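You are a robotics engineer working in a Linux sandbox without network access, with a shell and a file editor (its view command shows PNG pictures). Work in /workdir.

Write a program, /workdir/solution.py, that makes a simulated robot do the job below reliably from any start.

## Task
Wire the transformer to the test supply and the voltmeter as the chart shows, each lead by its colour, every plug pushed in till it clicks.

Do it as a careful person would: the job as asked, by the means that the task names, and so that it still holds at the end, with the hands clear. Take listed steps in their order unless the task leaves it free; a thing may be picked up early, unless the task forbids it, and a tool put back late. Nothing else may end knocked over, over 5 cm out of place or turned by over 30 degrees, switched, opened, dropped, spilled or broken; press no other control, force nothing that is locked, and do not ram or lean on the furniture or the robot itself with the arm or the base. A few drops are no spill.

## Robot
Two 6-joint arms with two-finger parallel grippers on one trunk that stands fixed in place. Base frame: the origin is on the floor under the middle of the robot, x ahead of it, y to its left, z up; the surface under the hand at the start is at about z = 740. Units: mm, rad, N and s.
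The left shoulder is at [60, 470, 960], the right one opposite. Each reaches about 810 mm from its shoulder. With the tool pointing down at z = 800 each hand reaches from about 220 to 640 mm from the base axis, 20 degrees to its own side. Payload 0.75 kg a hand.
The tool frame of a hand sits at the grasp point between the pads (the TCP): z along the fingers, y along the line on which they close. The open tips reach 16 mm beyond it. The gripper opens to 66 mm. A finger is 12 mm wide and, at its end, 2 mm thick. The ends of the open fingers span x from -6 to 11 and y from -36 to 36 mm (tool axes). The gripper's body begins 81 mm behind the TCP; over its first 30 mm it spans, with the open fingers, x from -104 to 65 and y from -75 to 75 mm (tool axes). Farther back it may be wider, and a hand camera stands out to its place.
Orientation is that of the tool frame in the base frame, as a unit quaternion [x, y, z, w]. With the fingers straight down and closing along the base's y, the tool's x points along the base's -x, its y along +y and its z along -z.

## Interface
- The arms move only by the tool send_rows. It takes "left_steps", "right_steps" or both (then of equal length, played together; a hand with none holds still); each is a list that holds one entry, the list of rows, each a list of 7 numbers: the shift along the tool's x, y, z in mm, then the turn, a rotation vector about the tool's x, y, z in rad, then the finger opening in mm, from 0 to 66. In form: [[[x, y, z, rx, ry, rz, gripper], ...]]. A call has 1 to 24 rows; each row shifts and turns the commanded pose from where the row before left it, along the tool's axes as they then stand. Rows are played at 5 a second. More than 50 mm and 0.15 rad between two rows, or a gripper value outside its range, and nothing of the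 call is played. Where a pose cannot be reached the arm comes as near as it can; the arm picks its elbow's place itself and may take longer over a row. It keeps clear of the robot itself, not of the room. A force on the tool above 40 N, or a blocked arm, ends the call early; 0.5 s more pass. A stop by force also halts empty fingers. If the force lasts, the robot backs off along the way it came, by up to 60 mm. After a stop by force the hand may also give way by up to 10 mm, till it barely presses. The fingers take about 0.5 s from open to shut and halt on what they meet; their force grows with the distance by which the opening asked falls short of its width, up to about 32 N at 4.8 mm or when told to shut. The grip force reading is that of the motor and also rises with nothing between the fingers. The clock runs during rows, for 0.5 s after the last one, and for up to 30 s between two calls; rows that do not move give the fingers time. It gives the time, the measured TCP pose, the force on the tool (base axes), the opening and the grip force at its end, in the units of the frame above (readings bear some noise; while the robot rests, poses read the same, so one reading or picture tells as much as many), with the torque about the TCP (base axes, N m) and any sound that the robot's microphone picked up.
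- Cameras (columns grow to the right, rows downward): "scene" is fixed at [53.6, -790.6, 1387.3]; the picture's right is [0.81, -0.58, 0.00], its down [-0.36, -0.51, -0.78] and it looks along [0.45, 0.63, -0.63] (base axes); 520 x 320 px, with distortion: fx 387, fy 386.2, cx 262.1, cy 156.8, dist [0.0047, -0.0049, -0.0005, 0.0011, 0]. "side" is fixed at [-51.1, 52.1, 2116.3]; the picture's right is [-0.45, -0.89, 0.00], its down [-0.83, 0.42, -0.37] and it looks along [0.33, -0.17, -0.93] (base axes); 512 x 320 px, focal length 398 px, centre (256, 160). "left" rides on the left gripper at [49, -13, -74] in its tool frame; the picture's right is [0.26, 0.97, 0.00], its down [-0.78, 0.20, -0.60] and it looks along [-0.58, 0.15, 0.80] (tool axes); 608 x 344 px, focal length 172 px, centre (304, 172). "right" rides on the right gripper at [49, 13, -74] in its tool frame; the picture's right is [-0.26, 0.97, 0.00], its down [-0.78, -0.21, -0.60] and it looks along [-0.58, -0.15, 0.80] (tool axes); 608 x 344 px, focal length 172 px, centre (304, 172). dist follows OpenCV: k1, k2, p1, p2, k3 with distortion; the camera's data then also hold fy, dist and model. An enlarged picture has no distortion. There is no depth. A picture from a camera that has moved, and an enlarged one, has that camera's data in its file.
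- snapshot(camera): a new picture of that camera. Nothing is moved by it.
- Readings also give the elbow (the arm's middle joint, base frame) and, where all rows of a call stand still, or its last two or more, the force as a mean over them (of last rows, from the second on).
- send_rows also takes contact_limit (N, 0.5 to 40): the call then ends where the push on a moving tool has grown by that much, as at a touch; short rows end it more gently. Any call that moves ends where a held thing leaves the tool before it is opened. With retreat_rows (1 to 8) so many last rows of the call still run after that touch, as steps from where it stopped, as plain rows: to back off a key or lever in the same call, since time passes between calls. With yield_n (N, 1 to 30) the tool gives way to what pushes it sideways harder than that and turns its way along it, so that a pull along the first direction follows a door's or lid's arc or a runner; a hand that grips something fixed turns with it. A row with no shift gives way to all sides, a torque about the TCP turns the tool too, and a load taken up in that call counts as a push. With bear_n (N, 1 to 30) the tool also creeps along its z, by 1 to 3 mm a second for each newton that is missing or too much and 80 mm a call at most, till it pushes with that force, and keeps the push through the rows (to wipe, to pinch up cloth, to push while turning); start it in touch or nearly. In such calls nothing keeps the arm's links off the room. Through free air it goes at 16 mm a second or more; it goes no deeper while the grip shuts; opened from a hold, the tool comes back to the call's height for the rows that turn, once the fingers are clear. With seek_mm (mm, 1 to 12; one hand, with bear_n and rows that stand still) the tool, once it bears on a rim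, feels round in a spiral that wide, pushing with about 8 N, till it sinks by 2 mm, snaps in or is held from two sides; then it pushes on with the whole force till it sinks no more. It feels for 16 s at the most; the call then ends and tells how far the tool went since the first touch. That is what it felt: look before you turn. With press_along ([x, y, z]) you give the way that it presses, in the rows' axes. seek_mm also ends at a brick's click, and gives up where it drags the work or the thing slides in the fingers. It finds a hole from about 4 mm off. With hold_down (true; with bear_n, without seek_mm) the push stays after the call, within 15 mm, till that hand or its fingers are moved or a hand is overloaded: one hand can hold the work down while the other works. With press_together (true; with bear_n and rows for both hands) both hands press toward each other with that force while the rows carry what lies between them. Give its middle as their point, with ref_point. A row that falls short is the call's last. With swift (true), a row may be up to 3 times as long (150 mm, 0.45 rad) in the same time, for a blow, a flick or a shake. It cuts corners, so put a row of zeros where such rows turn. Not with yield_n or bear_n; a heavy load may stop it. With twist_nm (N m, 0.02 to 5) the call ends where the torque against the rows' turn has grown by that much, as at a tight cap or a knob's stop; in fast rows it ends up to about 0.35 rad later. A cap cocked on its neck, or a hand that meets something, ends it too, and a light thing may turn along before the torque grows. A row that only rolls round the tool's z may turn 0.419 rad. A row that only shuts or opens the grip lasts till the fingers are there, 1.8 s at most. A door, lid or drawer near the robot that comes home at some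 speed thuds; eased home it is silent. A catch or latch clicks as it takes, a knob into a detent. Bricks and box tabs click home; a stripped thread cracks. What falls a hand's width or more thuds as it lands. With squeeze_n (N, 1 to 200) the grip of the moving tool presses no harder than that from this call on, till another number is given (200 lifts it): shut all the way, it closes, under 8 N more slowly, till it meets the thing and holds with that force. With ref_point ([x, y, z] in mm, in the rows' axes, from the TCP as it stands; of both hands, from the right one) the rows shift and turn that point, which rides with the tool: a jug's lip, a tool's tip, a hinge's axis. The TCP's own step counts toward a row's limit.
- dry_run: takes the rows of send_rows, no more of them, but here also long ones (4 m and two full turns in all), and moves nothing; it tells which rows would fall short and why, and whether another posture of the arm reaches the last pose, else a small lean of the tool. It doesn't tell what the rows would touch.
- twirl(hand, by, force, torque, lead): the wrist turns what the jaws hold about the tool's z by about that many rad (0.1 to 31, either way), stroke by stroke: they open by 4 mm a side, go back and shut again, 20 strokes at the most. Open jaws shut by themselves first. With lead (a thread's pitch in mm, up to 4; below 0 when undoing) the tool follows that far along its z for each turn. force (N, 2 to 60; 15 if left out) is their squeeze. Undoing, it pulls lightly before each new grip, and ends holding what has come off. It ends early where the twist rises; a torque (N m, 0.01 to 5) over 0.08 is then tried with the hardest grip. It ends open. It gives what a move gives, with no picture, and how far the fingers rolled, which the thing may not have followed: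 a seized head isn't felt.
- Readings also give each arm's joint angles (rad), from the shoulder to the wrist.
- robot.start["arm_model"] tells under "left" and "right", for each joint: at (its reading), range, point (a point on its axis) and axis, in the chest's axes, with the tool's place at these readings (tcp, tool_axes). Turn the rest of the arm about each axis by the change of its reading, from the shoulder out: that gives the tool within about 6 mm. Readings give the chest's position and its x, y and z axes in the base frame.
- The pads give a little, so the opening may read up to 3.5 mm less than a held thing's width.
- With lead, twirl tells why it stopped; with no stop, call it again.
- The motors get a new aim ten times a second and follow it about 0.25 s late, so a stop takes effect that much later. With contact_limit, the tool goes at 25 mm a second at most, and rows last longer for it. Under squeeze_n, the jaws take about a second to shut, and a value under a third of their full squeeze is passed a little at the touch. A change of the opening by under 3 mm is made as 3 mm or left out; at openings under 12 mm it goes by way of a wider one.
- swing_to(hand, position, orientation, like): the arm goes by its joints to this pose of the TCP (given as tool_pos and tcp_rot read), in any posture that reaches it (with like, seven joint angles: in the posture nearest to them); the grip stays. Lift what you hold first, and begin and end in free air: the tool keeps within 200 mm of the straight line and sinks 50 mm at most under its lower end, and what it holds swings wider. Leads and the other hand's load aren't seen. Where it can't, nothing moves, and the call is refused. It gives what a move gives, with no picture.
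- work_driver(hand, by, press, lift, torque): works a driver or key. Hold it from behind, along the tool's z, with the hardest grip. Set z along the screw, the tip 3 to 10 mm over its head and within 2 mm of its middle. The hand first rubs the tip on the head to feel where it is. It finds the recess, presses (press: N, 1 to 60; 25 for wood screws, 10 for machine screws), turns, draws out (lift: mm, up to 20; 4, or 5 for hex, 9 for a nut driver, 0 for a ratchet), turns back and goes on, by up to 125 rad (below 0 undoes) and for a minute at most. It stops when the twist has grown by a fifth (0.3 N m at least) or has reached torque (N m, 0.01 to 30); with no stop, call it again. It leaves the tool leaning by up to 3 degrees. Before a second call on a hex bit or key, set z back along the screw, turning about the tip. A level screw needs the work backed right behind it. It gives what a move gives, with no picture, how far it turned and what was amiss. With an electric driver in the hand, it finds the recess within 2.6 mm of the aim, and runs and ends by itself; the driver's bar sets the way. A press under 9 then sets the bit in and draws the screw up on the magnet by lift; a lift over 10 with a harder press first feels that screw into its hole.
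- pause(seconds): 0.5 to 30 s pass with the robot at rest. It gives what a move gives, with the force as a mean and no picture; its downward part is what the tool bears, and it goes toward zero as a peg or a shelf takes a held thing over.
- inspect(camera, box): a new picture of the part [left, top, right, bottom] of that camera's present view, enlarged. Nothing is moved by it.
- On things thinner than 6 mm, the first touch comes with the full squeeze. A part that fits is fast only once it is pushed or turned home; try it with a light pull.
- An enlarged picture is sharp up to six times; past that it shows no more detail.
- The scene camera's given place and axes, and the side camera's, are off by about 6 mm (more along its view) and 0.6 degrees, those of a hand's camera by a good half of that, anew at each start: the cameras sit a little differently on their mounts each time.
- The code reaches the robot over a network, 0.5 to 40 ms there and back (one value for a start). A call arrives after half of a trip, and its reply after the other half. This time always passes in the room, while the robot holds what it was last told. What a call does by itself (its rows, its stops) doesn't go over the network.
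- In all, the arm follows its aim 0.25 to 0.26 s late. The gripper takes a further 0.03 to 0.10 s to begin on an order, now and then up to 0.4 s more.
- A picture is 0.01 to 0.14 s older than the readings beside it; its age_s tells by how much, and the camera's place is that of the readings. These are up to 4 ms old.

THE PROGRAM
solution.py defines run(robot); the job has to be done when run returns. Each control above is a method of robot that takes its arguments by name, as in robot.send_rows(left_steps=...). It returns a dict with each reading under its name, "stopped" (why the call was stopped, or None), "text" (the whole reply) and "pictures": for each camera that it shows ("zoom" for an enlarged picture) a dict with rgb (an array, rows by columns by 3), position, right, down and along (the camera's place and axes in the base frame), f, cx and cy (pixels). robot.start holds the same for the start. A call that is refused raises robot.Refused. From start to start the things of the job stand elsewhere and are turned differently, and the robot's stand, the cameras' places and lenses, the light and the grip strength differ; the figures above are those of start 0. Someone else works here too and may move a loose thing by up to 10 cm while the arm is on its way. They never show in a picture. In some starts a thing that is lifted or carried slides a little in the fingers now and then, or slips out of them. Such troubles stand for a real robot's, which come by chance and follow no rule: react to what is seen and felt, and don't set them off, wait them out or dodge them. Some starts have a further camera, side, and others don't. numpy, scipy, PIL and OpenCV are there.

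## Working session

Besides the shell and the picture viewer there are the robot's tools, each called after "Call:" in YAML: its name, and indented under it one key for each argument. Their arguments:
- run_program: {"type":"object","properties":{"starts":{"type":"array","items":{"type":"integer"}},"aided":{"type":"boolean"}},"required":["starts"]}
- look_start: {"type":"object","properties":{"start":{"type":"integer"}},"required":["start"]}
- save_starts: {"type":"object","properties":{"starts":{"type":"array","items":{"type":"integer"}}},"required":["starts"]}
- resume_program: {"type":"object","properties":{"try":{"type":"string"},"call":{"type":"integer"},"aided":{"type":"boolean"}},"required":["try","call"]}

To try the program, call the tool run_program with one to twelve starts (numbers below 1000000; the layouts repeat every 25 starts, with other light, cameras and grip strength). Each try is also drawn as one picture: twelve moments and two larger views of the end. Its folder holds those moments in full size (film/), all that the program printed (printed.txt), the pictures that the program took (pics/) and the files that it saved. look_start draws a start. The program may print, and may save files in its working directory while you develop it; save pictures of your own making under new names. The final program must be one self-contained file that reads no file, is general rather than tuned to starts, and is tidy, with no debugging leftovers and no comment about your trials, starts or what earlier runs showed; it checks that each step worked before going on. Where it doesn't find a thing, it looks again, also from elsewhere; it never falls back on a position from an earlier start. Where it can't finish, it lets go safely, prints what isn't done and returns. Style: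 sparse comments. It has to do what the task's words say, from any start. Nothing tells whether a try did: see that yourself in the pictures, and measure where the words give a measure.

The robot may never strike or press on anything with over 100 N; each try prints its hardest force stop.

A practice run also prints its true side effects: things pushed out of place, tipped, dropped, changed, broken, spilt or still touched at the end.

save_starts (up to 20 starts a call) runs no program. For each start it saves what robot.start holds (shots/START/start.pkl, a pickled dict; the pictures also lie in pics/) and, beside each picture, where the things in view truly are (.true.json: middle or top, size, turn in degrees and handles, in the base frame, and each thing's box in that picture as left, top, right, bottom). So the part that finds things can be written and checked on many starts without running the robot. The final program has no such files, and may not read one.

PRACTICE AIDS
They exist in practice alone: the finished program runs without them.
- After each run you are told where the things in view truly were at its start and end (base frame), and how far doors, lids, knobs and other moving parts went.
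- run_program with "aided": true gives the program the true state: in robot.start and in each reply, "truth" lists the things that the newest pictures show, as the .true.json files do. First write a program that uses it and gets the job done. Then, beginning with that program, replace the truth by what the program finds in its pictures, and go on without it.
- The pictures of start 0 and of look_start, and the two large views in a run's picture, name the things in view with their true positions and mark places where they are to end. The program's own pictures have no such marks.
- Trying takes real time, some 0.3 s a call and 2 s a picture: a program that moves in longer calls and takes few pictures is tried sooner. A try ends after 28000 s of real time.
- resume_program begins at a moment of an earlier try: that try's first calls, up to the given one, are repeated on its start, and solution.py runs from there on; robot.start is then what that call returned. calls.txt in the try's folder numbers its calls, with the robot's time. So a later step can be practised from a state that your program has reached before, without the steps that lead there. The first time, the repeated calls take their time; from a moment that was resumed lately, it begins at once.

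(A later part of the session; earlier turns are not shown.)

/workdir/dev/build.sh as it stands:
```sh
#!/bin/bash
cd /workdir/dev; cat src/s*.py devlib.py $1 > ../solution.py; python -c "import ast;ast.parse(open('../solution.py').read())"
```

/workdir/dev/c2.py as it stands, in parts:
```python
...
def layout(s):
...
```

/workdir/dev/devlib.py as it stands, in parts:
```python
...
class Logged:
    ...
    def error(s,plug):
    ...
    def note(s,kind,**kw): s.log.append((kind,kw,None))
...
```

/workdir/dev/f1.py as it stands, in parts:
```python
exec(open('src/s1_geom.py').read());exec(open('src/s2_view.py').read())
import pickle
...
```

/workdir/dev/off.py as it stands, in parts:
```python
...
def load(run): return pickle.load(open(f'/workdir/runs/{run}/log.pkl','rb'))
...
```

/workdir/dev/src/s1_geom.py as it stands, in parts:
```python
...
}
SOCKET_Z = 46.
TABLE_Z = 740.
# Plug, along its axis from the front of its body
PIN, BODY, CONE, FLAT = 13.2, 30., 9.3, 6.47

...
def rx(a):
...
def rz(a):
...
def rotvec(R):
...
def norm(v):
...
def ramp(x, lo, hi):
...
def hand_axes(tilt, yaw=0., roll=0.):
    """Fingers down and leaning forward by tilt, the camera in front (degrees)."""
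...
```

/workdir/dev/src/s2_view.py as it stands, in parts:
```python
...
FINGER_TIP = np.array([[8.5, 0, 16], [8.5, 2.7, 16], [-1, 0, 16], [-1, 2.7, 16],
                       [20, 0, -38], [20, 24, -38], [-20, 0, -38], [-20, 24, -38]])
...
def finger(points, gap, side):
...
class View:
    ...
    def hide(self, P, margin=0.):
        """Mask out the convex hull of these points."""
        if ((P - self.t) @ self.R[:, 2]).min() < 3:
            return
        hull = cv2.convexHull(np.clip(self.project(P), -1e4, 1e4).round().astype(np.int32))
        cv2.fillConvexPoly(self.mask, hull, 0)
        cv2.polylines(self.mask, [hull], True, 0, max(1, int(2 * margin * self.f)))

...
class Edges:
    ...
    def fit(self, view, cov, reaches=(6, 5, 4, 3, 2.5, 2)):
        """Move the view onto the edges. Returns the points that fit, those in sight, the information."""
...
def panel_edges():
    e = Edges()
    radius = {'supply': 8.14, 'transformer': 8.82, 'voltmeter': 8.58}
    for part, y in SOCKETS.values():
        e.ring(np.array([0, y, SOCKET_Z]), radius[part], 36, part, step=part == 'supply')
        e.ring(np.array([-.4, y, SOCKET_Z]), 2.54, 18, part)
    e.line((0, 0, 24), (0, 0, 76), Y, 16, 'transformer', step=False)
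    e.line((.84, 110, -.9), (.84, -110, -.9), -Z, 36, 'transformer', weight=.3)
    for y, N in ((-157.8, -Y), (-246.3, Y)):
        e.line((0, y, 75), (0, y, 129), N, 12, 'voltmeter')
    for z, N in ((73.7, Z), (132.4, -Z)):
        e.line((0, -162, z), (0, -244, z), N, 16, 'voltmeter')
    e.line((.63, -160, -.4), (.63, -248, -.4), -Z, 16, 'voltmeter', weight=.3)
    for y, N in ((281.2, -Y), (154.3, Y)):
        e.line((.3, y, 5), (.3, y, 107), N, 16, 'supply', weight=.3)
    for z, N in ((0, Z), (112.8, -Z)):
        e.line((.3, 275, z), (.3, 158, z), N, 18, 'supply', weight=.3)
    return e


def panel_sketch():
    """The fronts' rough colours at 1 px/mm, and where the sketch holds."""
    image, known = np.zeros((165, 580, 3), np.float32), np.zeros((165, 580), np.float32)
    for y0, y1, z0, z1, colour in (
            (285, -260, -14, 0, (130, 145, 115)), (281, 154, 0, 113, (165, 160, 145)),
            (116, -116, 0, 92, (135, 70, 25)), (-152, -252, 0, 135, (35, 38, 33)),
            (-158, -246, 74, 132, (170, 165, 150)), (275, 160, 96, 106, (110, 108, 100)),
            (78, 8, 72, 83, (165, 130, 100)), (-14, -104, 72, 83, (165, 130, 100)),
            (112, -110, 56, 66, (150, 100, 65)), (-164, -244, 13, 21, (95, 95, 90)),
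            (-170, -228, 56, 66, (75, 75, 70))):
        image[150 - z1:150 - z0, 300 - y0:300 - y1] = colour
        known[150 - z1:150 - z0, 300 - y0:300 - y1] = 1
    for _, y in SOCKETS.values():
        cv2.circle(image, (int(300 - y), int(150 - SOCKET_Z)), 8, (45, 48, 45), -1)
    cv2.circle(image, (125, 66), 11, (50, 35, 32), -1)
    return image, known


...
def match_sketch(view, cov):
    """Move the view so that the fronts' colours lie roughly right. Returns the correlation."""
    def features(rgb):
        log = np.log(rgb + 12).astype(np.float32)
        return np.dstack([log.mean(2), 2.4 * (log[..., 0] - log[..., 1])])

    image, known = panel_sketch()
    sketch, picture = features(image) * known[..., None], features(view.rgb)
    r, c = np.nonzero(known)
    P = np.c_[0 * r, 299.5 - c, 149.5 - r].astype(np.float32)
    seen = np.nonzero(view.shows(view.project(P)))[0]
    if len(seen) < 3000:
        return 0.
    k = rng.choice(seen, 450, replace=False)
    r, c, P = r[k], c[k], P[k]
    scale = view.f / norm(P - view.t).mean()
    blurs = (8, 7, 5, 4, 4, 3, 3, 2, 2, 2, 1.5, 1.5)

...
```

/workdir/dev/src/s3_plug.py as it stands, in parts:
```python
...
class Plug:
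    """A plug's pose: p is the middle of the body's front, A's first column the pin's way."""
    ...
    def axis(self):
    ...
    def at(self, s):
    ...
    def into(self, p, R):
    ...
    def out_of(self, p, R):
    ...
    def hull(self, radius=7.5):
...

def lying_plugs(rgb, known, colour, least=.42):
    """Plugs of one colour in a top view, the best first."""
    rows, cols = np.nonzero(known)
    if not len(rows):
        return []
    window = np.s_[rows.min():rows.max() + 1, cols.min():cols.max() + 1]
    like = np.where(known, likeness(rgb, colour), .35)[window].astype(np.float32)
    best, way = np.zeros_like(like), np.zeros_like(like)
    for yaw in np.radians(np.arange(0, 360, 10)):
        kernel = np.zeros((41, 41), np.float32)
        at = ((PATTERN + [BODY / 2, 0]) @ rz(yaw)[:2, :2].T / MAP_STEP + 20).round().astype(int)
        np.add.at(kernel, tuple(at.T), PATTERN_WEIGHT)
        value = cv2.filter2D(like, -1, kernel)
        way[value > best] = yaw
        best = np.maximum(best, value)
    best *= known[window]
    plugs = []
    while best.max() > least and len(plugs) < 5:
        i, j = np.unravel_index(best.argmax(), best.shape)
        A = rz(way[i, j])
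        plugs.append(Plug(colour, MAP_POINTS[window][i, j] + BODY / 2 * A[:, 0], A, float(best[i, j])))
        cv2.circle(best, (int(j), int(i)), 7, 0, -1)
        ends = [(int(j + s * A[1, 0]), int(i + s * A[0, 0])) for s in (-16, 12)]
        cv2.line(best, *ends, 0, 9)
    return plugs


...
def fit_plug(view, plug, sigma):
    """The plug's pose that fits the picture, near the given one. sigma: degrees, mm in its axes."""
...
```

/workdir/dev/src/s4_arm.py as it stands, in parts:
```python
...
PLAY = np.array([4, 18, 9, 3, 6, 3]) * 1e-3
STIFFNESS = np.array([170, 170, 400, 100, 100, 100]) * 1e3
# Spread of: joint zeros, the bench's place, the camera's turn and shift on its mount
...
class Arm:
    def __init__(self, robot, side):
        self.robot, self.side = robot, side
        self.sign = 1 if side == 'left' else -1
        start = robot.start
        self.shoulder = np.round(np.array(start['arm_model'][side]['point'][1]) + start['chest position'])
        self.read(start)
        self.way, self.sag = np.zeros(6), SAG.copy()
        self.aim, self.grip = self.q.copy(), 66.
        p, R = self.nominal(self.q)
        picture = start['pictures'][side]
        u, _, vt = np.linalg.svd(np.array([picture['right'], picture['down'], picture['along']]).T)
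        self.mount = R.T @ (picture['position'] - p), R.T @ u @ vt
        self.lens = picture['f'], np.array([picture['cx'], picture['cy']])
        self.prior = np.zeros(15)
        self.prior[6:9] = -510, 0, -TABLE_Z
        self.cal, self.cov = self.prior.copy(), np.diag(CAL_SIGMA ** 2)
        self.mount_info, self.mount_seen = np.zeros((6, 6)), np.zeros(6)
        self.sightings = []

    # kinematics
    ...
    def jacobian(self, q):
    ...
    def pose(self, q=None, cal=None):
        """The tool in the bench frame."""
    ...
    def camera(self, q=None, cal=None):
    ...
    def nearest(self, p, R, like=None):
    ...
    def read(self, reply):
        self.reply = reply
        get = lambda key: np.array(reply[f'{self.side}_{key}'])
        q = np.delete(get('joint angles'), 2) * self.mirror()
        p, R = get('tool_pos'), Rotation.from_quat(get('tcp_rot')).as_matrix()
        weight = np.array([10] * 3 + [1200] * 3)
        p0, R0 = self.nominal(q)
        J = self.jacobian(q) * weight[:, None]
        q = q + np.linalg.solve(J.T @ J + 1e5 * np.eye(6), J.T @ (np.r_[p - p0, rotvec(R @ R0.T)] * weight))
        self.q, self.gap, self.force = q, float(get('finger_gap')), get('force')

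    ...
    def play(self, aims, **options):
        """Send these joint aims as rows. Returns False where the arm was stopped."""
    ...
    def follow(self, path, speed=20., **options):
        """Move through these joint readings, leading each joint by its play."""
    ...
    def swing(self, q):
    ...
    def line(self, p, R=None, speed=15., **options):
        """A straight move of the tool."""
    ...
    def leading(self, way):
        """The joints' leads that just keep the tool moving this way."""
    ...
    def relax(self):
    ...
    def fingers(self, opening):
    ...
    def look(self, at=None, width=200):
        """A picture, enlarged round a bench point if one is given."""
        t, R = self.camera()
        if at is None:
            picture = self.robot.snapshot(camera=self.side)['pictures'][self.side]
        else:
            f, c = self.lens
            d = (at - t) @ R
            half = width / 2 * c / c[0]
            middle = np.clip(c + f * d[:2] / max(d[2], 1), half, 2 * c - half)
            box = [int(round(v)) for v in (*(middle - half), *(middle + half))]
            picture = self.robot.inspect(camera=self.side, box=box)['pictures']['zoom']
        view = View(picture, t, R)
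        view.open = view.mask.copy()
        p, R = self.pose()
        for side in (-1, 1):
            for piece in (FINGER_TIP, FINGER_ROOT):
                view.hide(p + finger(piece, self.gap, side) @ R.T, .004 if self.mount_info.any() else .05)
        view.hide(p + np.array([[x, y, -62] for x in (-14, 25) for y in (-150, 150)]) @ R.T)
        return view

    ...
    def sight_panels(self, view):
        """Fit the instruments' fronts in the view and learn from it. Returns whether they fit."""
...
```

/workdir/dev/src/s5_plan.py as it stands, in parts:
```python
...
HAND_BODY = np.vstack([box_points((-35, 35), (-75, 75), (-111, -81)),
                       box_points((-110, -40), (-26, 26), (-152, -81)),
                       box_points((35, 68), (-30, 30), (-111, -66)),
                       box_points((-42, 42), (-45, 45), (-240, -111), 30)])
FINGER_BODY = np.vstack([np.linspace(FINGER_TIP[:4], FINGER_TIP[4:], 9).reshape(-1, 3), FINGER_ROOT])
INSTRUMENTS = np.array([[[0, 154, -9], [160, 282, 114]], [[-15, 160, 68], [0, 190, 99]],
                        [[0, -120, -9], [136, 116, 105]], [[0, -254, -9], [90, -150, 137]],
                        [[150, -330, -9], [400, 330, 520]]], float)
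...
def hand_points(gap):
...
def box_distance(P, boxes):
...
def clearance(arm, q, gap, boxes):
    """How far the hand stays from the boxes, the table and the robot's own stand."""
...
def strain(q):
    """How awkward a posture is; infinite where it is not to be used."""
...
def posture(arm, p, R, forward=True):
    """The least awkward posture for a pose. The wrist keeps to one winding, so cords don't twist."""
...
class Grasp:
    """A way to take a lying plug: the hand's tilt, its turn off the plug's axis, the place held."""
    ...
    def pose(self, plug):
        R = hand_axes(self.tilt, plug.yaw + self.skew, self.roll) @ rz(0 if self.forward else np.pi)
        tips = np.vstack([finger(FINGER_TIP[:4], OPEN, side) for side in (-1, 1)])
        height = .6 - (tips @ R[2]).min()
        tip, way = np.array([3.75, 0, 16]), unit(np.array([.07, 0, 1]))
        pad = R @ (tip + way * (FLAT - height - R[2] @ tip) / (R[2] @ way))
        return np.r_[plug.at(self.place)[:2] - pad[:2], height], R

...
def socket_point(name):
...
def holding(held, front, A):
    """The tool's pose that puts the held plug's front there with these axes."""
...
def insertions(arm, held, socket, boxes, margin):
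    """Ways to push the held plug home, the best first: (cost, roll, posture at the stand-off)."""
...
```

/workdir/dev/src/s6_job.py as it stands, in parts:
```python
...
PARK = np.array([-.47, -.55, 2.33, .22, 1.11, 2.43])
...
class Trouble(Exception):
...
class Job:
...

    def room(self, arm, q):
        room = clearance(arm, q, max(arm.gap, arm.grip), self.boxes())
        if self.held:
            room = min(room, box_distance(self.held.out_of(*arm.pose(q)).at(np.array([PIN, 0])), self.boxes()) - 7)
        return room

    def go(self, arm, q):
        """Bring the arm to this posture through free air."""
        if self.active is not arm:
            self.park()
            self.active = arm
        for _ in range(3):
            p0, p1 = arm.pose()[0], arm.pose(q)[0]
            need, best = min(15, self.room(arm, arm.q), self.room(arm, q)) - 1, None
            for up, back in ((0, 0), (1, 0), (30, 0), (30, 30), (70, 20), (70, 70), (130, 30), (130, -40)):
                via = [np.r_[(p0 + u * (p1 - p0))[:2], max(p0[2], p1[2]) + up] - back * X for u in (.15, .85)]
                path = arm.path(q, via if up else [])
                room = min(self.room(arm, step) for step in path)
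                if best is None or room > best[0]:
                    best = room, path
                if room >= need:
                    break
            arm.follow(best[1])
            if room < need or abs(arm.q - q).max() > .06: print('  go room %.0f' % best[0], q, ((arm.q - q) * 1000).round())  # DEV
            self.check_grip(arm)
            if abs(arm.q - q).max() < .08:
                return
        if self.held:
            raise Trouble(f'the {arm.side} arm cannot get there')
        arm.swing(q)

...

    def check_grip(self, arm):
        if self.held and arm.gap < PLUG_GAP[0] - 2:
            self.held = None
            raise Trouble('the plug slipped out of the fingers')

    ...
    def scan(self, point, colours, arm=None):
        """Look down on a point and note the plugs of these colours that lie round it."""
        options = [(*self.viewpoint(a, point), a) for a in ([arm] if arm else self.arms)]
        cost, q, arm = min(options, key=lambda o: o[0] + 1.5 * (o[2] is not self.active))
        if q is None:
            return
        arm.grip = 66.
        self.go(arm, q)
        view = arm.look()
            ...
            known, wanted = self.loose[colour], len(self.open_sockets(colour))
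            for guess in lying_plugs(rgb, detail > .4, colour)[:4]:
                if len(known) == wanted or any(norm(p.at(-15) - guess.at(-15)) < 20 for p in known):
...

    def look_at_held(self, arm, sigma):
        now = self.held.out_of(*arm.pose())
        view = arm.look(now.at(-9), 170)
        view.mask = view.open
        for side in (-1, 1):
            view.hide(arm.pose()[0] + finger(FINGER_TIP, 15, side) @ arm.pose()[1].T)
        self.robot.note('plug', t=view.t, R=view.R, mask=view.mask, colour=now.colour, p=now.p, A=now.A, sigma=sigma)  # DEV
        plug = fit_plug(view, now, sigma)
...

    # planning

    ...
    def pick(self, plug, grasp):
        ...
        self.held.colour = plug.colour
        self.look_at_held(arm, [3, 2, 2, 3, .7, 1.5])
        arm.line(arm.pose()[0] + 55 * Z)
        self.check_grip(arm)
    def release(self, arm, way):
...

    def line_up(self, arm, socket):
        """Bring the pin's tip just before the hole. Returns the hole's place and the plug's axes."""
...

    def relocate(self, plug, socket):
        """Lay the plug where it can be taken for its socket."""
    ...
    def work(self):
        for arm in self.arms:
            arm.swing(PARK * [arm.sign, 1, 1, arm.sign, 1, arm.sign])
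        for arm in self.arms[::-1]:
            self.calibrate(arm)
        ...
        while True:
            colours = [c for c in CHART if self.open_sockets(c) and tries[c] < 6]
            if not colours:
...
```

```bash
cd /workdir/dev; python - <<'E'
import re
def sub(f,*pairs):
    s=open(f).read()
    for a,b in zip(pairs[::2],pairs[1::2]):
        assert a in s,(f,a)
        s=s.replace(a,b)
    open(f,'w').write(s)
sub('src/s1_geom.py','SOCKET_Z = 46.','SOCKET_Z = 48.','13.2, 30., 9.3','13.3, 30., 9.3')
sub('src/s2_view.py','-1e4, 1e4','-3e4, 3e4',
"(0, 0, 24), (0, 0, 76)","(0, 0, 26), (0, 0, 78)","(.84, 110, -.9), (.84, -110, -.9)","(.84, 110, 1.1), (.84, -110, 1.1)",
"(0, y, 75), (0, y, 129)","(0, y, 77), (0, y, 131)","((73.7, Z), (132.4, -Z))","((75.7, Z), (134.4, -Z))",
"(.63, -160, -.4), (.63, -248, -.4)","(.63, -160, 1.6), (.63, -248, 1.6)","(.3, y, 5), (.3, y, 107)","(.3, y, 7), (.3, y, 109)",
"((0, Z), (112.8, -Z))","((2, Z), (114.8, -Z))","int(150 - SOCKET_Z)","int(152 - SOCKET_Z)","149.5 - r","151.5 - r")
sub('src/s5_plan.py',"[160, 282, 114]], [[-15, 160, 68], [0, 190, 99]]","[160, 282, 116]], [[-15, 160, 70], [0, 190, 101]]","[136, 116, 105]","[136, 116, 107]","[90, -150, 137]","[90, -150, 139]","height = .6 -","height = 1.2 -")
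sub('src/s3_plug.py',"least=.42","least=.52")
sub('src/s4_arm.py',"for y in (-150, 150)]","for y in (-85, 85)]","[170, 170, 400, 100, 100, 100]","[160, 150, 500, 100, 100, 100]",
"        self.sightings = []\n","        self.sightings, self.clicked = [], False\n",
"        self.reply = reply\n","        self.reply = reply\n        self.clicked |= 'snap' in str(reply.get('heard'))\n",
"        self.read(start)\n","        self.clicked = False\n        self.read(start)\n","self.sightings, self.clicked = [], False","self.sightings = []")
s=open('src/s6_job.py').read()
a=s.index('    def look_at_held');b=s.index('    # planning')
s=s[:a]+'''    def look_at_held(self, arm, view, sigma):
        """Refit the held plug in a picture of either hand's camera. Returns whether it fits."""
        p, R = arm.pose()
        now = self.held.out_of(p, R)
        for side in (-1, 1):
            view.hide(p + finger(FINGER_TIP, 15, side) @ R.T)
        self.robot.note('plug', t=view.t, R=view.R, mask=view.mask, colour=now.colour, p=now.p, A=now.A, sigma=sigma)  # DEV
        plug = fit_plug(view, now, sigma)
        if plug.fit < .7:
            plug = max(plug, fit_plug(view, now, np.multiply(sigma, 2.5)), key=lambda f: f.fit)
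        h = plug.into(*arm.pose()); print('  held', h.at(PIN).round(1), 'ax %.1f %.1f' % (np.degrees(np.arctan2(h.axis[2], h.axis[0])), np.degrees(h.axis[1])), '%.2f %.2f' % (plug.score, plug.fit), self.robot.error(plug), len(self.robot.log) - 1)  # DEV
        if plug.fit > .5:
            self.held = plug.into(p, R)
        return plug.fit > .5

    def sight_past(self, arm, view):
        """Lay the view onto the instruments' fronts, leaving out what stands before them."""
        mask = view.mask.copy()
        for socket in self.seated:
            view.hide(Plug('', socket_point(socket), np.eye(3)).hull(8))
        if self.held:
            p, R = self.active.pose()
            view.hide(self.held.out_of(p, R).hull(9))
            if arm is not self.active:
                view.hide(p + hand_points(20)[len(HAND_BODY):] @ R.T)
                view.hide(p + HAND_BODY @ R.T)
        t0 = view.t  # DEV
        found = arm.sight_panels(view)
        print('  sight', arm.side, found, int(view.fit[0]), int(view.fit[1]), (view.t - t0).round(1))  # DEV
        view.mask = mask
        return found

    def from_above(self, arm, sigma, hole=None):
        """The holding hand's own camera tells how the plug lies sideways."""
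        middle = self.held.out_of(*arm.pose()).at(-9)
        view = arm.look(middle, 170) if hole is None else arm.look(.6 * middle + .4 * hole, 280)
        if hole is not None:
            self.sight_past(arm, view)
        view.mask = view.open
        return self.look_at_held(arm, view, sigma)

    def from_beside(self, arm, hole, sigma):
        """The other hand's camera tells the plug's height and slope."""
        other = self.other(arm)
        view = other.look(.5 * (self.held.out_of(*arm.pose()).at(-9) + hole), 140)
        self.sight_past(other, view)
        return self.look_at_held(arm, view, sigma)

    def watch(self, arm, hole):
        """Bring the other hand's camera beside this socket."""
        other, boxes, options = self.other(arm), self.boxes(), []
        p, R = arm.pose()
        hand = p + HAND_BODY @ R.T
        boxes = np.r_[boxes, [[hand.min(0) - 20, hand.max(0) + [35, 20, 20]]]]
        f, c = other.lens
        for (aside, height), tilt, yaw, roll in itertools.product(
                ((190, 95), (230, 110), (280, 125)), (50, 35), (15, 35, 55), (0, 15, 30)):
            R = hand_axes(tilt, -other.sign * yaw, -other.sign * roll)
            eye = hole + [-75, other.sign * aside, height]
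            d = (hole - 25 * X - eye) @ R @ other.mount[1]
            off = abs(f * d[:2] / d[2] - [0, -35]) / (c - [75, 75])
            q = posture(other, eye - R @ other.mount[0], R) if d[2] > 0 and off.max() < 1 else None
            if q is not None and clearance(other, q, 66, boxes) > 14:
                options.append((strain(q) + aside / 60 + off.max(), len(options), q))
        if not options:
            raise Trouble('the other hand cannot look on')
        other.grip = 66.
        self.travel(other, min(options)[2])

'''+s[b:]
a=s.index('    def line_up');b=s.index('    def relocate')
s=s[:a]+'''    def aim_at(self, arm, socket):
        """The plug's axes for going into the socket, and the posture at the stand-off."""
        ways = insertions(arm, self.held, socket, self.boxes(), 1)
        if not ways:
            raise Trouble(f'the plug, as it is held, cannot be brought to {socket}')
        return rx(ways[0][1]), ways[0][2]

    def present(self, arm, socket):
        """Carry the plug before its socket, with the other hand looking on."""
        hole = socket_point(socket)
        A, q = self.aim_at(arm, socket)
        above = arm.nearest(*holding(self.held, hole - 62 * X + 16 * Z, A), q)
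        self.go(arm, above if above is not None and self.room(arm, above) > 0 else q)
        self.from_above(arm, [2, 4, .8, 3, .3, 1])
        arm.line(*holding(self.held, hole - 46 * X, A))
        self.check_grip(arm)
        self.watch(arm, hole)

    def line_up(self, arm, socket):
        """Bring the pin's tip just before the hole. Returns the plug's axes."""
        hole = socket_point(socket)
        for _ in range(3):
            seen = self.from_beside(arm, hole, [2, 8, .5, 2.5, .3, 2])
            if not (self.from_above(arm, [2, .2, .8, .3, .8, .15], hole) and seen):
                raise Trouble('the plug does not lie in the fingers as it should')
            A, _ = self.aim_at(arm, socket)
            start = -self.held.out_of(*arm.pose()).at(PIN)[0]
            for gap in (24, 15, 8):
                if gap < start or gap == 15:
                    arm.line(*holding(self.held, hole - (PIN + gap) * X, A), 8)
                    self.check_grip(arm)
            self.from_beside(arm, hole, [1, 3, .3, 1, .1, 1])
            for gap in (5, 3, 2, 1, 1):
                arm.line(*holding(self.held, hole - (PIN + gap) * X, A), 8)
                self.check_grip(arm)
                now = self.held.out_of(*arm.pose())
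                miss = now.at(PIN) - hole
                if gap <= 3: print('  near', miss.round(1), np.degrees(now.axis[1:]).round(1))  # DEV
                if gap <= 3 and norm(miss[1:]) < .8 or miss[0] > -1:
                    break
            if norm(miss[1:]) < 1.4 and norm(now.axis[1:]) < .04:
                break
            arm.line(arm.pose()[0] - 22 * X, speed=8)
        return A

    def push(self, arm, hole, A):
        """Push the plug straight in, harder where it halts, till it clicks or will go no farther.

        For the last stretch the elbow stands, since its friction would trip the force stop.
        """
        lead, joints, force, last = arm.leading(X), np.ones(6), 0., None
        weight = np.array([1, 1, 1, 40, 40, 40])
        arm.clicked = False
        for _ in range(45):
            p, R = arm.pose()
            now = self.held.out_of(p, R)
            tip = now.at(PIN) - hole
            force += 0 if last is None else 3 * ramp(tip[0] - last, 1.5, .3)
            last = tip[0]
            if arm.clicked or force > (15 if tip[0] < 2.5 else 44) or tip[0] > PIN + 5 or norm(arm.force) > 38:
                break
            if joints[2] and (tip[0] > 7.5 or norm(arm.force) > 30):
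                joints[2], lead[2], elbow = 0, arm.sag[2], arm.q[2]
            J = arm.jacobian(arm.q)
            J[:3] += np.cross(J[3:].T, now.at(PIN) - p).T
            M = J * weight[:, None] * joints
            solve = np.linalg.solve(M.T @ M + 30 * np.eye(6), M.T * weight)
            aside = (tip - np.clip(tip, -.4, .4)) * [0, 1, 1]
            lead += .4 * solve @ np.r_[-aside, rotvec(A @ now.A.T) * joints[2]]
            aim = arm.q + lead + 1.8 * solve[:, 0] + force * J[0] / STIFFNESS
            if not joints[2]:
                aim[2] += elbow - arm.q[2]
            played = arm.play([aim])
            self.check_grip(arm)
            self.robot.note('push', q=arm.q, aim=arm.aim, tip=self.held.out_of(*arm.pose()).at(PIN) - hole, force=force, F=arm.force, J=J)  # DEV
            self.trace.append('%.0f:%.1f,%.1f,%.1f,%.0f' % (force, *(self.held.out_of(*arm.pose()).at(PIN) - hole), norm(arm.force)))  # DEV
            if not played:
                break
        print('  push', arm.clicked, arm.force, ' '.join(self.trace), self.robot.error(self.held.out_of(*arm.pose()))); self.trace = []  # DEV
        arm.relax()
        return arm.clicked

    def regrip(self, arm, hole, A):
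        """Take a fresh, straight grip on a plug that stands part way in its socket."""
        front = hole + self.held.out_of(*arm.pose()).p[0] * X
        colour, self.held = self.held.colour, None
        arm.fingers(24)
        held = Grasp(arm, 30).held()
        p, R = holding(held, front, A)
        for back in (9, 4, 0):
            arm.line(p - back * X, R, 8)
        arm.fingers(0)
        self.held = Plug(colour, front, A).into(*arm.pose())
        self.check_grip(arm)

    def insert(self, arm, socket):
        hole = socket_point(socket)
        self.trace = []  # DEV
        self.present(arm, socket)
        A = self.line_up(arm, socket)
        for _ in range(5):
            if self.push(arm, hole, A):
                self.seated[socket], self.costs = self.held.colour, {}
                self.from_beside(arm, hole, [1, 3, .3, 2, .1, 1])  # DEV
                return self.release(arm, np.array([-25, 0, 45]))
            self.from_beside(arm, hole, [1, 6, .5, 3, .2, 1.5])
            if self.held.out_of(*arm.pose()).at(PIN)[0] > 3:
                self.regrip(arm, hole, A)
            else:
                arm.line(arm.pose()[0] - 30 * X, speed=8)
                A = self.line_up(arm, socket)
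        if self.held.out_of(*arm.pose()).at(PIN)[0] > 3:
            self.seated[socket] = self.held.colour
            self.release(arm, np.array([-25, 0, 45]))
        raise Trouble(f'the plug does not click into {socket}')

'''+s[b:]
a=s.index('    def room(');b=s.index('    def check_grip')
s=s[:a]+'''    def other(self, arm):
        return self.arms[arm is self.arms[0]]

    def room(self, arm, q):
        room = clearance(arm, q, max(arm.gap, arm.grip), self.boxes())
        if self.held and arm is self.active:
            room = min(room, box_distance(self.held.out_of(*arm.pose(q)).at(np.array([PIN, 0])), self.boxes()) - 7)
        return room

    def travel(self, arm, q):
        """Bring the arm to this posture through free air."""
        for _ in range(3):
            p0, p1 = arm.pose()[0], arm.pose(q)[0]
            need, best = min(15, self.room(arm, arm.q), self.room(arm, q)) - 1, None
            for up, back in ((0, 0), (1, 0), (30, 0), (30, 30), (70, 20), (70, 70), (130, 30), (130, -40)):
                via = [np.r_[(p0 + u * (p1 - p0))[:2], max(p0[2], p1[2]) + up] - back * X for u in (.15, .85)]
                path = arm.path(q, via if up else [])
                room = min(self.room(arm, step) for step in path)
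                if best is None or room > best[0]:
                    best = room, path
                if room >= need:
                    break
            arm.follow(best[1], 20 if self.held and arm is self.active else 30)
            if room < need or abs(arm.q - q).max() > .06: print('  go room %.0f' % best[0], q, ((arm.q - q) * 1000).round())  # DEV
            self.check_grip(arm)
            if abs(arm.q - q).max() < .08:
                return
        if self.held and arm is self.active:
            raise Trouble(f'the {arm.side} arm cannot get there')
        arm.swing(q)

    def park(self, arm):
        q = PARK * [arm.sign, 1, 1, arm.sign, 1, arm.sign]
        if abs(arm.q - q).max() > .15:
            self.travel(arm, q)

    def go(self, arm, q):
        self.park(self.other(arm))
        self.active = arm
        self.travel(arm, q)

'''+s[b:]
s=s.replace("if self.held and arm.gap < PLUG","if self.held and arm is self.active and arm.gap < PLUG")
s=s.replace("        self.look_at_held(arm, [3, 2, 2, 3, .7, 1.5])\n","""        now = self.held.out_of(*arm.pose())
        self.held = Plug(plug.colour, np.r_[now.p[:2], FLAT], rz(np.radians(now.yaw))).into(*arm.pose())
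        if not self.from_above(arm, [3, .3, 2, 3, .7, .3]):
            self.held = None
            raise Trouble(f'what the fingers hold does not look like the {plug.colour} plug')
""")
s=s.replace("        self.park()\n        print('seated'","        for arm in self.arms:\n            self.park(arm)\n        print('seated'")
s=s.replace("colour)[:4]:","colour)[:3]:").replace("tries[c] < 6]","tries[c] < 4]")
open('src/s6_job.py','w').write(s)
E
cat > sub.py <<'E'
def sub(f,*pairs):
    f='/workdir/dev/src/'+[g for g in __import__('os').listdir('/workdir/dev/src') if g.startswith(f)][0] if '/' not in f and '.' not in f else f
    s=open(f).read()
    for a,b in zip(pairs[::2],pairs[1::2]):
        assert s.count(a)>=1,(f,a)
        s=s.replace(a,b)
    open(f,'w').write(s)
def between(f,a,b,new):
    f='/workdir/dev/src/'+[g for g in __import__('os').listdir('/workdir/dev/src') if g.startswith(f)][0]
    s=open(f).read();i=s.index(a);j=s.index(b,i) if b else len(s)
    open(f,'w').write(s[:i]+new+s[j:])
E
cat > c8.py <<'E'
exec(open('c2.py').read().split("if __name__")[0])
class R(F):
    log=[]
for s in(0,3,22):
    o,arms,P=layout(s);j=Job(R(s));j.arms=arms
    j.travel=lambda a,q:print(a.side[0],q.round(1),a.camera(q)[0].round(),end=' | ')
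    for a in arms:
      for k in('supply L','transformer earth','secondary 0','voltmeter V'):
        w=insertions(a,Grasp(a,30).held(),k,INSTRUMENTS,1)
        if not w: continue
        a.q=w[0][2];print(s,k,end=' ')
        try: j.watch(a,socket_point(k))
        except Trouble as t: print(t,end='')
        print()
E
python c8.py
```

```text
0 supply L r [ 1.   0.7  1.5 -0.6  0.4 -1.8] [-75.  66. 143.] | 
0 transformer earth r [ 0.7  0.5  2.1  0.1 -0.5 -2.6] [-75. -95. 143.] | 
0 transformer earth l [-0.7  0.5  2.1 -0.2 -0.5  2.6] [-75. 285. 143.] | 
0 secondary 0 l [-0.9  0.7  1.6  0.7  0.3  1.8] [-75. 167. 143.] | 
0 voltmeter V l [-1.   0.9  1.2  1.   0.4  1.9] [-75.  58. 173.] | 
3 supply L r [ 1.   0.8  1.3 -1.3  0.3 -1. ] [-75. -24. 173.] | 
3 transformer earth r [ 0.9  0.7  1.5 -0.7  0.3 -1.8] [-75. -95. 143.] | 
3 secondary 0 r [ 0.8  0.6  2.   0.2 -0.4 -2.7] [ -75. -213.  143.] | 
3 secondary 0 l [-0.7  0.5  2.1 -0.  -0.5  2.5] [-75. 167. 143.] | 
3 voltmeter V l [-1.   0.8  1.4  0.6  0.4  1.9] [-75. -32. 143.] | 
22 supply L r [ 1.1  0.8  1.4 -1.5  0.4 -0.7] [-75. -24. 173.] | 
22 transformer earth r [ 1.   0.6  1.7 -0.9  0.3 -1.5] [-75. -95. 143.] | 
22 secondary 0 r [ 0.9  0.5  2.1 -2.3  0.5 -0.1] [ -75. -213.  143.] | 
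22 transformer earth l [-0.4  0.4  2.5  0.3 -0.7  2.4] [-75. 285. 143.] | 
22 secondary 0 l [-0.8  0.5  2.3 -0.2 -0.6  2.6] [-75. 167. 143.] | 
22 voltmeter V l [-1.1  0.7  1.5  0.8  0.4  1.6] [-75. -32. 143.] | 
```

```bash
cd /workdir/dev; ./build.sh; cat > p.sh <<'E'
#!/bin/bash
# p.sh run [pattern to drop]
grep -v '^$' /workdir/runs/$1/printed.txt | grep -v "${2:-  see\|  near\|  held\|  down\|  sight}" | sed 's/ (the readings.*//; s/the force on the tool passed its limit//' | cut -c1-${3:-330}
E
chmod +x p.sh
```

```text
(no output)
```

Call:
run_program:
  starts: [3]
  aided: true

```text
start 3: the program ran to its end; ended at 438 s after 486 calls; force stops 0; side effects: tw black lead b is still touched; picture: runs/013_start3/film.png
truly, at the start (base frame, mm): brown lead middle [275.0, 200.0, 743.0]; brown plug middle [382.0, 232.0, 746.0], turned -92.0 degrees; brown plug middle [380.0, 160.0, 746.0], turned -92.0 degrees; blue lead middle [285.0, 336.0, 743.0]; blue plug middle [397.0, 344.0, 746.0], turned -105.0 degrees; blue plug middle [379.0, 274.0, 746.0], turned -105.0 degrees; green lead middle [332.0, 55.0, 743.0]; green plug middle [443.0, 72.0, 746.0], turned -100.0 degrees; green plug middle [431.0, 2.0, 746.0], turned -100.0 degrees; black lead middle [362.0, -200.0, 743.0]; black plug middle [472.0, -178.0, 746.0], turned -97.0 degrees; black plug middle [462.0, -249.0, 746.0], turned -97.0 degrees; red lead middle [315.0, -75.0, 743.0]; red plug middle [423.0, -48.0, 746.0], turned -95.0 degrees; red plug middle [418.0, -120.0, 746.0], turned -95.0 degrees; rewound transformer middle [587.0, 50.0, 792.0], turned -90.0 degrees
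truly, at the end (base frame, mm): brown lead middle [422.0, 187.0, 761.0]; brown plug middle [507.0, 303.0, 788.0], turned -89.0 degrees; brown plug middle [506.0, 70.0, 788.0], turned -91.0 degrees; blue lead middle [419.0, 188.0, 781.0]; blue plug middle [507.0, 106.0, 788.0], turned -91.0 degrees; blue plug middle [507.0, 265.0, 788.0], turned -89.0 degrees; green lead middle [416.0, 189.0, 767.0]; green plug middle [507.0, 142.0, 788.0], turned -91.0 degrees; green plug middle [507.0, 227.0, 788.0], turned -89.0 degrees; black lead middle [423.0, -55.0, 773.0]; black plug middle [507.0, -135.0, 788.0], turned -91.0 degrees; black plug middle [504.0, 24.0, 787.0], turned -90.0 degrees; red lead middle [315.0, -75.0, 743.0]; red plug middle [423.0, -48.0, 746.0], turned -95.0 degrees; red plug middle [418.0, -120.0, 746.0], turned -95.0 degrees; rewound transformer middle [587.0, 50.0, 792.0], turned -90.0 degrees
```

```bash
cd /workdir/dev; ./p.sh 013_start3 | head -60
```

```text
right 12 [-0.32 -0.15 -0.07  1.07 -1.32  3.2 ] [-525.13  -47.45 -740.83] [-0.14 -0.08 -0.08] [-0.35  1.59  3.06]
left 12 [-0.58  0.28 -0.23  1.8   0.94  2.98] [-518.67  -48.38 -741.11] [ 0.07  0.23 -0.31] [ 2.32  4.94 -3.13]
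brown [-141.  113.    6.] -3 -> primary 230 V ('left', 25, 0) t 50.4 85
  push True [-17.9   1.5   4.2] 0:-1.3,1.4,0.2,20 0:-0.9,1.6,-0.1,20 3:-0.9,1.6,-0.6,17 6:0.2,1.1,-0.2,18 7:1.4,0.2,0.7,18 7:3.4,0.2,0.8,12 7:3.7,0.3,0.7,20 10:5.9,0.1,0.9,18 10:8.4,0.4,0.7,24 10:8.9,0.3,0.6,14 13:9.6,0.0,0.5,9 15:11.2,-0.1,0.8,11 15:11.4,-0.0,0.7,15 18:11.9,0.2,0.6,18 E[-1.6 -0.   0.9] y0 p2/-1
brown [-130.  178.    6.] 53 -> supply L ('left', 30, 0) t 91.4 152
  push True [-14.1  -2.2   3.3] 0:-1.7,-0.6,-0.4,12 0:0.2,-0.6,-0.8,14 0:0.6,-0.5,-1.0,17 3:0.6,-0.6,-1.1,19 6:2.7,-0.8,0.1,18 6:4.0,-0.6,0.1,16 6:5.1,-0.2,0.0,17 7:6.6,-0.4,0.1,15 7:7.0,-0.3,-0.2,17 10:8.4,-0.4,-0.2,18 10:9.4,-0.3,0.0,13 11:10.0,-0.2,-0.2,16 14:11.4,-0.2,-0.1,15 14:12.8,0.1,0.4,15 E[-1.7 -0.6  0.2] y0 p0/0
green [-76.  26.   7.] -10 -> transformer earth ('left', 30, 0) t 137.3 221
TROUBLE the green plug is not where it was 224
green [-77.  26.   7.] -10 -> transformer earth ('left', 30, 0) t 143.7 233
TROUBLE what the fingers hold does not look like the green plug 243
green [-76.  26.   7.] -11 -> transformer earth ('left', 30, 0) t 155.6 252
  push True [-17.4  -2.9   3.8] 0:0.6,-0.6,-0.1,17 1:1.7,-0.9,0.8,18 2:1.9,-0.9,0.8,20 5:2.5,-0.7,0.8,18 8:3.0,-0.7,1.1,23 10:3.7,-0.8,0.8,17 12:5.4,-0.4,1.1,20 12:6.8,-0.8,1.3,18 13:8.2,-1.0,1.5,11 13:9.3,-1.1,1.3,17 14:9.8,-1.1,1.1,18 16:10.6,-1.0,0.7,21 18:12.5,-1.0,1.0,18 E[-1.  -0.9  0.8] y-1 p1/1
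green [-87. -44.   8.] -33 -> supply earth ('left', 30, 0) t 197.8 320
  push True [-14.9  -2.4   5.4] 0:0.3,0.0,-0.3,14 0:0.8,0.2,-0.1,14 3:1.6,-0.4,0.5,15 4:3.0,-0.5,0.4,17 5:3.5,-0.5,0.5,19 7:3.6,-0.5,0.6,16 10:4.1,-0.4,0.6,17 13:6.1,-0.2,1.7,17 13:8.0,-0.2,1.9,19 13:9.0,-0.3,1.7,19 14:10.9,-0.3,1.9,16 14:12.8,-0.4,1.9,16 E[-0.6 -1.3  1.2] y-0 p1/1
blue [-141.  227.    7.] -14 -> supply N ('left', 25, 16) t 241.7 386
  push True [-23.5  -0.4   2.7] 0:0.0,0.4,-0.4,14 1:1.3,0.2,0.0,16 2:1.9,0.1,0.1,15 4:2.8,-0.1,-0.0,10 6:3.3,-0.1,-0.0,16 8:5.2,0.1,0.0,12 8:5.6,0.1,0.0,17 11:6.6,0.2,0.5,13 12:6.9,0.2,0.5,21 15:8.0,0.4,0.8,22 16:8.3,0.3,1.0,22 19:8.4,0.3,1.0,18 22:9.6,0.4,1.5,14 23:9.9,0.5,1.7,14 26:10.4,0.2,2.1,19 28:11.5,0.6,2.2,23 29:13.0,0.
blue [-113.  304.    8.] 38 -> primary 0 ('left', 30, 0) t 285.9 460
  push True [-13.7  -7.6  -0.1] 0:-0.3,1.5,-0.9,16 3:0.4,1.1,0.1,19 5:1.3,0.6,0.1,19 6:2.2,0.7,0.1,11 8:3.4,0.6,0.4,8 9:5.4,0.8,0.3,8 9:5.9,0.7,0.4,12 11:7.0,0.9,0.2,13 12:7.3,1.0,0.2,20 15:7.6,1.0,0.1,23 18:8.0,1.0,0.1,26 21:9.4,1.1,0.6,18 21:10.9,0.8,0.4,21 21:12.7,0.7,0.6,16 E[-1.8 -0.4  0.4] y1 p0/1
black [ -48. -223.    7.] -7 -> voltmeter COM ('right', 30, 0) t 338.1 546
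  push True [-13.2  -1.    5.2] 0:-0.1,-0.2,-0.1,16 0:1.6,1.0,0.2,17 0:3.2,1.0,0.2,23 0:4.1,1.1,0.0,25 1:6.4,0.8,0.2,21 1:7.1,1.0,0.4,21 3:8.2,1.0,0.0,14 4:9.1,1.0,-0.1,12 6:10.6,1.3,0.1,11 6:11.5,1.0,0.0,11 7:13.1,1.3,-0.1,14 E[-1.3  0.9 -0.1] y-0 p0/0
black [ -57. -295.    8.] -14 -> secondary 0 ('right', 30, 0) t 376.8 608
  STOP 674 stopped in row 1 (right hand): the arm was blocked; the commanded pose is now the measured one
  push False [ -7.9 -12.    1.4] 0:-1.2,-0.4,-0.3,21 1:0.3,0.3,0.0,22 1:1.8,1.1,0.2,25 1:2.5,1.6,0.3,29 3:3.2,1.5,-0.1,27 5:4.0,2.0,-0.1,30 7:7.1,2.0,-0.1,26 7:7.5,2.0,-0.2,25 10:8.0,1.8,-0.1,17 12:8.0,2.1,-0.2,15 15:8.8,2.0,-0.4,16 17:9.3,2.0,-0.4,25 20:9.3,2.1,-0.4,21 23:9.4,2.2,-0.3,26 26:9.3,2.2,-0.3,24 29:9.4,2.1,-0.2,24 32
  push False [-32.  -21.3   6.6] 0:14.0,0.1,0.0,19 3:14.1,0.5,0.1,25 6:14.1,0.7,0.0,9 9:14.2,1.0,-0.5,20 12:14.2,1.1,-0.5,27 15:14.3,1.3,-0.7,39 E[ 2.8  0.2 -0.2] y0 p-1/0
  push False [-35.6 -16.1   4.9] 0:13.5,0.1,0.0,7 3:14.0,0.3,-0.4,16 6:14.1,0.7,-0.8,21 9:14.2,0.8,-0.9,33 12:14.0,0.9,-1.1,17 15:14.1,1.0,-1.0,19 18:14.2,1.2,-1.3,31 21:14.2,1.3,-1.3,25 24:14.3,1.4,-1.5,39 E[ 2.8  0.5 -0.3] y1 p-0/-2
Traceback (most recent call last):
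  File "solution.py", line 1485, in run
    try: Job(r).work()
         ~~~~~~~~~~~^^
  File "solution.py", line 1451, in work
    self.step(colour)
    ~~~~~~~~~^^^^^^^^
  File "solution.py", line 1424, in step
    self.insert(grasp.arm, socket)
    ~~~~~~~~~~~^^^^^^^^^^^^^^^^^^^
  File "solution.py", line 1369, in insert
    if self.push(arm, hole, A):
       ~~~~~~~~~^^^^^^^^^^^^^^
  File "solution.py", line 1347, in push
    arm.relax()
    ~~~~~~~~~^^
  File "solution.py", line 739, in relax
    return self.play([self.q + self.sag])
           ~~~~~~~~~^^^^^^^^^^^^^^^^^^^^^
  File "solution.py", line 661, in play
    self.read(self.robot.send_rows(**{self.side + '_steps': [rows]}, **options))
              ~~~~~~~~~~~~~~~~~~~~^^^^^^^^^^^^^^^^^^^^^^^^^^^^^^^^^^^^^^^^^^^^^
  File "solution.py", line 1465, in call
    r=getattr(s.robot,name)(**kw);s.log.append((name,kw,dict(r)))
Refused: row 1 steps farther than a row can; nothing moved
```

```bash
cd /workdir/dev; wc -l src/*; python c4.py 013_start3 655 676 | cut -c1-170; python c4.py 013_start3 420 460 | cut -c1-170 | tail -12; ./p.sh 013_start3 XXX | sed -n '/^black \[ -57/,/Trace/p' | grep -v push | cut -c1-150
```

```text
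   82 src/s1_geom.py
  242 src/s2_view.py
  218 src/s3_plug.py
  280 src/s4_arm.py
  116 src/s5_plan.py
  519 src/s6_job.py
 1457 total
black [ -57. -295.    8.] -14 -> secondary 0 ('right', 30, 0) t 376.8 608
  see black 0.63 [ -56.8 -295.3    7.5] -14 0.61 0.72 E[-1.   0.2  1.5] y-0 p4/0
  down [ 0.6 -0.1  0.2] [1.6 3.2 8.6]
  held [33.4 -0.4 30.4] ax 30.3 -0.3 0.55 0.80 E[-0.6 -0.1 -0.5] y-1 p-0/0 617
  held [34.5 -0.1 28.1] ax 26.4 0.1 0.73 0.93 E[-0.7 -0.5  0.1] y-3 p4/0 621
  sight left True 288 292 [-0.3  0.2  0.5]
  held [34.4 -0.1 29.3] ax 30.1 0.1 0.20 0.95 E[-1.5 -0.6 -0.3] y0 p-3/3 625
  sight right True 127 129 [ 1.  -0.3  0.6]
  held [34.4 -0.4 29.3] ax 30.1 -0.2 0.67 0.93 E[-1.5 -0.6 -0.2] y1 p-3/3 627
  sight left True 259 264 [ 0.7 -1.1  0.1]
  held [33.  -0.4 29. ] ax 30.2 -0.2 0.36 0.93 E[-2.   0.5  0.9] y0 p-0/0 632
  near [-3.  -0.9 -0.9] [-0.1  0.1]
  near [-2.2 -0.5 -0.2] [0.2 0. ]
  STOP 674 stopped in row 1 (right hand): the arm was blocked; the commanded pose is now the measured one
  sight left True 142 144 [ 1.2 -2.5 -0.1]
  held [37.2 -0.4 31. ] ax 29.9 -0.2 0.51 0.64 E[2.5 0.2 1. ] y-1 p2/-2 678
  sight left False 58 61 [0. 0. 0.]
  held [31.8  0.4 31.3] ax 29.4 -0.1 0.41 0.66 E[ 2.   0.7 -1.4] y0 p-1/1 698
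Traceback (most recent call last):Traceback (most recent call last):
  File "/workdir/dev/c4.py", line 9, in <module>
    print(i,'%2.0f'%kw['force'],kw['tip'].round(1),'dq',((kw['q']-q0)*1000).round().astype(int),'lead',((kw['aim']-kw['q'])*1000).round().astype(int),'tau',tau.round(1),'F',w[:3].round().astype(int));q0=kw['q']
                                                                  ^^
NameError: name 'q0' is not defined
Traceback (most recent call last):
  File "/workdir/dev/c4.py", line 9, in <module>
    print(i,'%2.0f'%kw['force'],kw['tip'].round(1),'dq',((kw['q']-q0)*1000).round().astype(int),'lead',((kw['aim']-kw['q'])*1000).round().astype(int),'tau',tau.round(1),'F',w[:3].round().astype(int));q0=kw['q']
                                                                  ^^
NameError: name 'q0' is not defined
```

```bash
cd /workdir/dev; cat > c4.py <<'E'
exec(open('off.py').read())
L=load(sys.argv[1]);lo,hi=int(sys.argv[2]),int(sys.argv[3]);q0=None
for i,(n,kw,r) in enumerate(L):
    if n=='push' and lo<=i<=hi:
        J=kw['J']
        if q0 is None: q0=kw['q'];print('q',kw['q'],'Jx',J[0].round(),'Jy',J[1].round(),'Jz',J[2].round())
        print(i,'%2.0f'%kw['force'],kw['tip'].round(1),'q',((kw['q']-q0)*1000).round().astype(int),'lead',((kw['aim']-kw['q'])*1000).round().astype(int),'F',kw['F'].round().astype(int))
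E
python c4.py 013_start3 646 700; python c4.py 013_start3 430 455; python b3.py 013_start3 224 243 625 632 678 698 617 621 627 222
```

```text
q [ 0.92  0.9   1.2  -0.45  0.46 -1.82] Jx [-492. -106. -193.  -79.  -36.   -0.] Jy [ 466. -139. -251.   16. -195.  -30.] Jz [   0. -674. -403.  -61. -114.  -13.]
647  5 [ 4.   2.  -0.1] q [0 0 0 0 0 0] lead [-22 -11  -8 -17 -13   4] F [-23 -19   8]
649  7 [ 7.1  2.  -0.1] q [-4  5 -6 -7 -6  5] lead [-26 -17  -9 -18 -14   2] F [-20 -15   6]
651  7 [ 7.5  2.  -0.2] q [ -4   6  -6 -12  -7   9] lead [-29 -14  -8 -19 -16   1] F [-20 -13   7]
653 10 [ 8.   1.8 -0.1] q [ -3   7  -6 -23  -9  21] lead [-39 -16 -10 -13 -14  -8] F [-16  -4   5]
655 12 [ 8.   2.1 -0.2] q [ -3   7  -5 -23 -12  19] lead [-46 -18 -12 -24 -10   4] F [-13   4   5]
657 15 [ 8.8  2.  -0.4] q [ -5   8  -5 -25 -15  18] lead [-54 -22 -13 -23  -7   2] F [-13  10   1]
659 17 [ 9.3  2.  -0.4] q [ -5   8  -2 -30 -20  15] lead [-61 -22 -16 -18  -3   2] F [-24  -6   3]
661 20 [ 9.3  2.1 -0.4] q [ -5   8  -3 -30 -20  15] lead [-70 -25 -16 -24  -6  -2] F [-21   1   1]
663 23 [ 9.4  2.2 -0.3] q [ -5   8  -2 -32 -21  14] lead [-80 -28 -18 -22  -2  -4] F [-26  -3   2]
665 26 [ 9.3  2.2 -0.3] q [ -5   8  -3 -32 -18   7] lead [-89 -31 -18 -25  -3   1] F [-24   5   1]
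667 29 [ 9.4  2.1 -0.2] q [ -4   8  -3 -39 -18  16] lead [-100  -34  -20  -18    3  -16] F [-21  12   0]
669 32 [ 9.4  2.2 -0.2] q [ -4   8  -3 -39 -18  16] lead [-109  -37  -21  -25    5  -10] F [-19  18  -2]
671 35 [9.4 2.3 0. ] q [ -4   8  -3 -44 -18   9] lead [-119  -39  -22  -21    7   -4] F [-26  11  -4]
673 38 [9.6 2.2 0.4] q [ -4   8  -4 -45 -12 -10] lead [-128  -42  -22  -25    5    8] F [-30  11  -4]
675 41 [9.6 1.3 0.7] q [ -4   6  -3 -43  -6 -26] lead [0 0 0 0 0 0] F [ -8 -12   1]
685  0 [14.   0.1  0. ] q [-18   8 -20  40  -2 -63] lead [-5 13 -3  3 -7 -4] F [-12 -12   8]
687  3 [14.1  0.5  0.1] q [-19   8 -22  44  -3 -64] lead [-14  11  -3  -3  -8  -3] F [-18 -18   5]
689  6 [14.1  0.7  0. ] q [-19   9 -21  43  -7 -54] lead [-23   9  -5  -1  -5 -14] F [-8 -1  5]
691  9 [14.2  1.  -0.5] q [-21   9 -22  58 -10 -61] lead [-31   6  -5 -19  -7   3] F [-17  -8   6]
693 12 [14.2  1.1 -0.5] q [-21  10 -23  62 -10 -60] lead [-42   4  -5  -9 -10  -6] F [-23 -12   6]
695 15 [14.3  1.3 -0.7] q [-23  10 -25  79 -10 -71] lead [-49   1  -4 -24 -11   6] F [-32 -21   7]
q [-0.53  0.47  1.92  0.55  0.41  2.07] Jx [ 203. -146. -353.   64. -100.   -0.] Jy [465.  87. 209.  17. 191. -34.] Jz [  -0. -503. -314.   43.  -69.    0.]
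431 12 [6.9 0.2 0.5] q [0 0 0 0 0 0] lead [ 18 -15 -26   9  -2  -1] F [-20   6  -1]
433 15 [8.  0.4 0.8] q [ 0  2 -6  0  7 -1] lead [ 22 -19 -26   2  -7   2] F [-21   4   1]
435 16 [8.3 0.3 1. ] q [ 0  2 -6  1  4 -7] lead [ 23 -18 -17  14  -9  -1] F [-22   6   2]
437 19 [8.4 0.3 1. ] q [ 0  2 -6  1  4 -8] lead [ 28 -21 -19  16 -16  -7] F [-18   0   1]
439 22 [9.6 0.4 1.5] q [  0   4  -8   9   3 -27] lead [ 32 -24 -19  11 -18  11] F [-13  -3   2]
441 23 [9.9 0.5 1.7] q [  1   3  -6  12  -3 -38] lead [ 32 -22 -22  17 -15   3] F [-13  -4   4]
443 26 [10.4  0.2  2.1] q [  0   3  -6  18  -5 -51] lead [ 37 -25 -24  17 -22   2] F [-19  -3   1]
445 28 [11.5  0.6  2.2] q [  2   4  -6  27 -11 -69] lead [ 38 -27 -25  17 -23   6] F [-22   0   3]
447 29 [13.   0.7  2. ] q [  5   6  -6  31 -20 -80] lead [ 38 -26 -26  25 -21  -3] F [-24   0   3]
```

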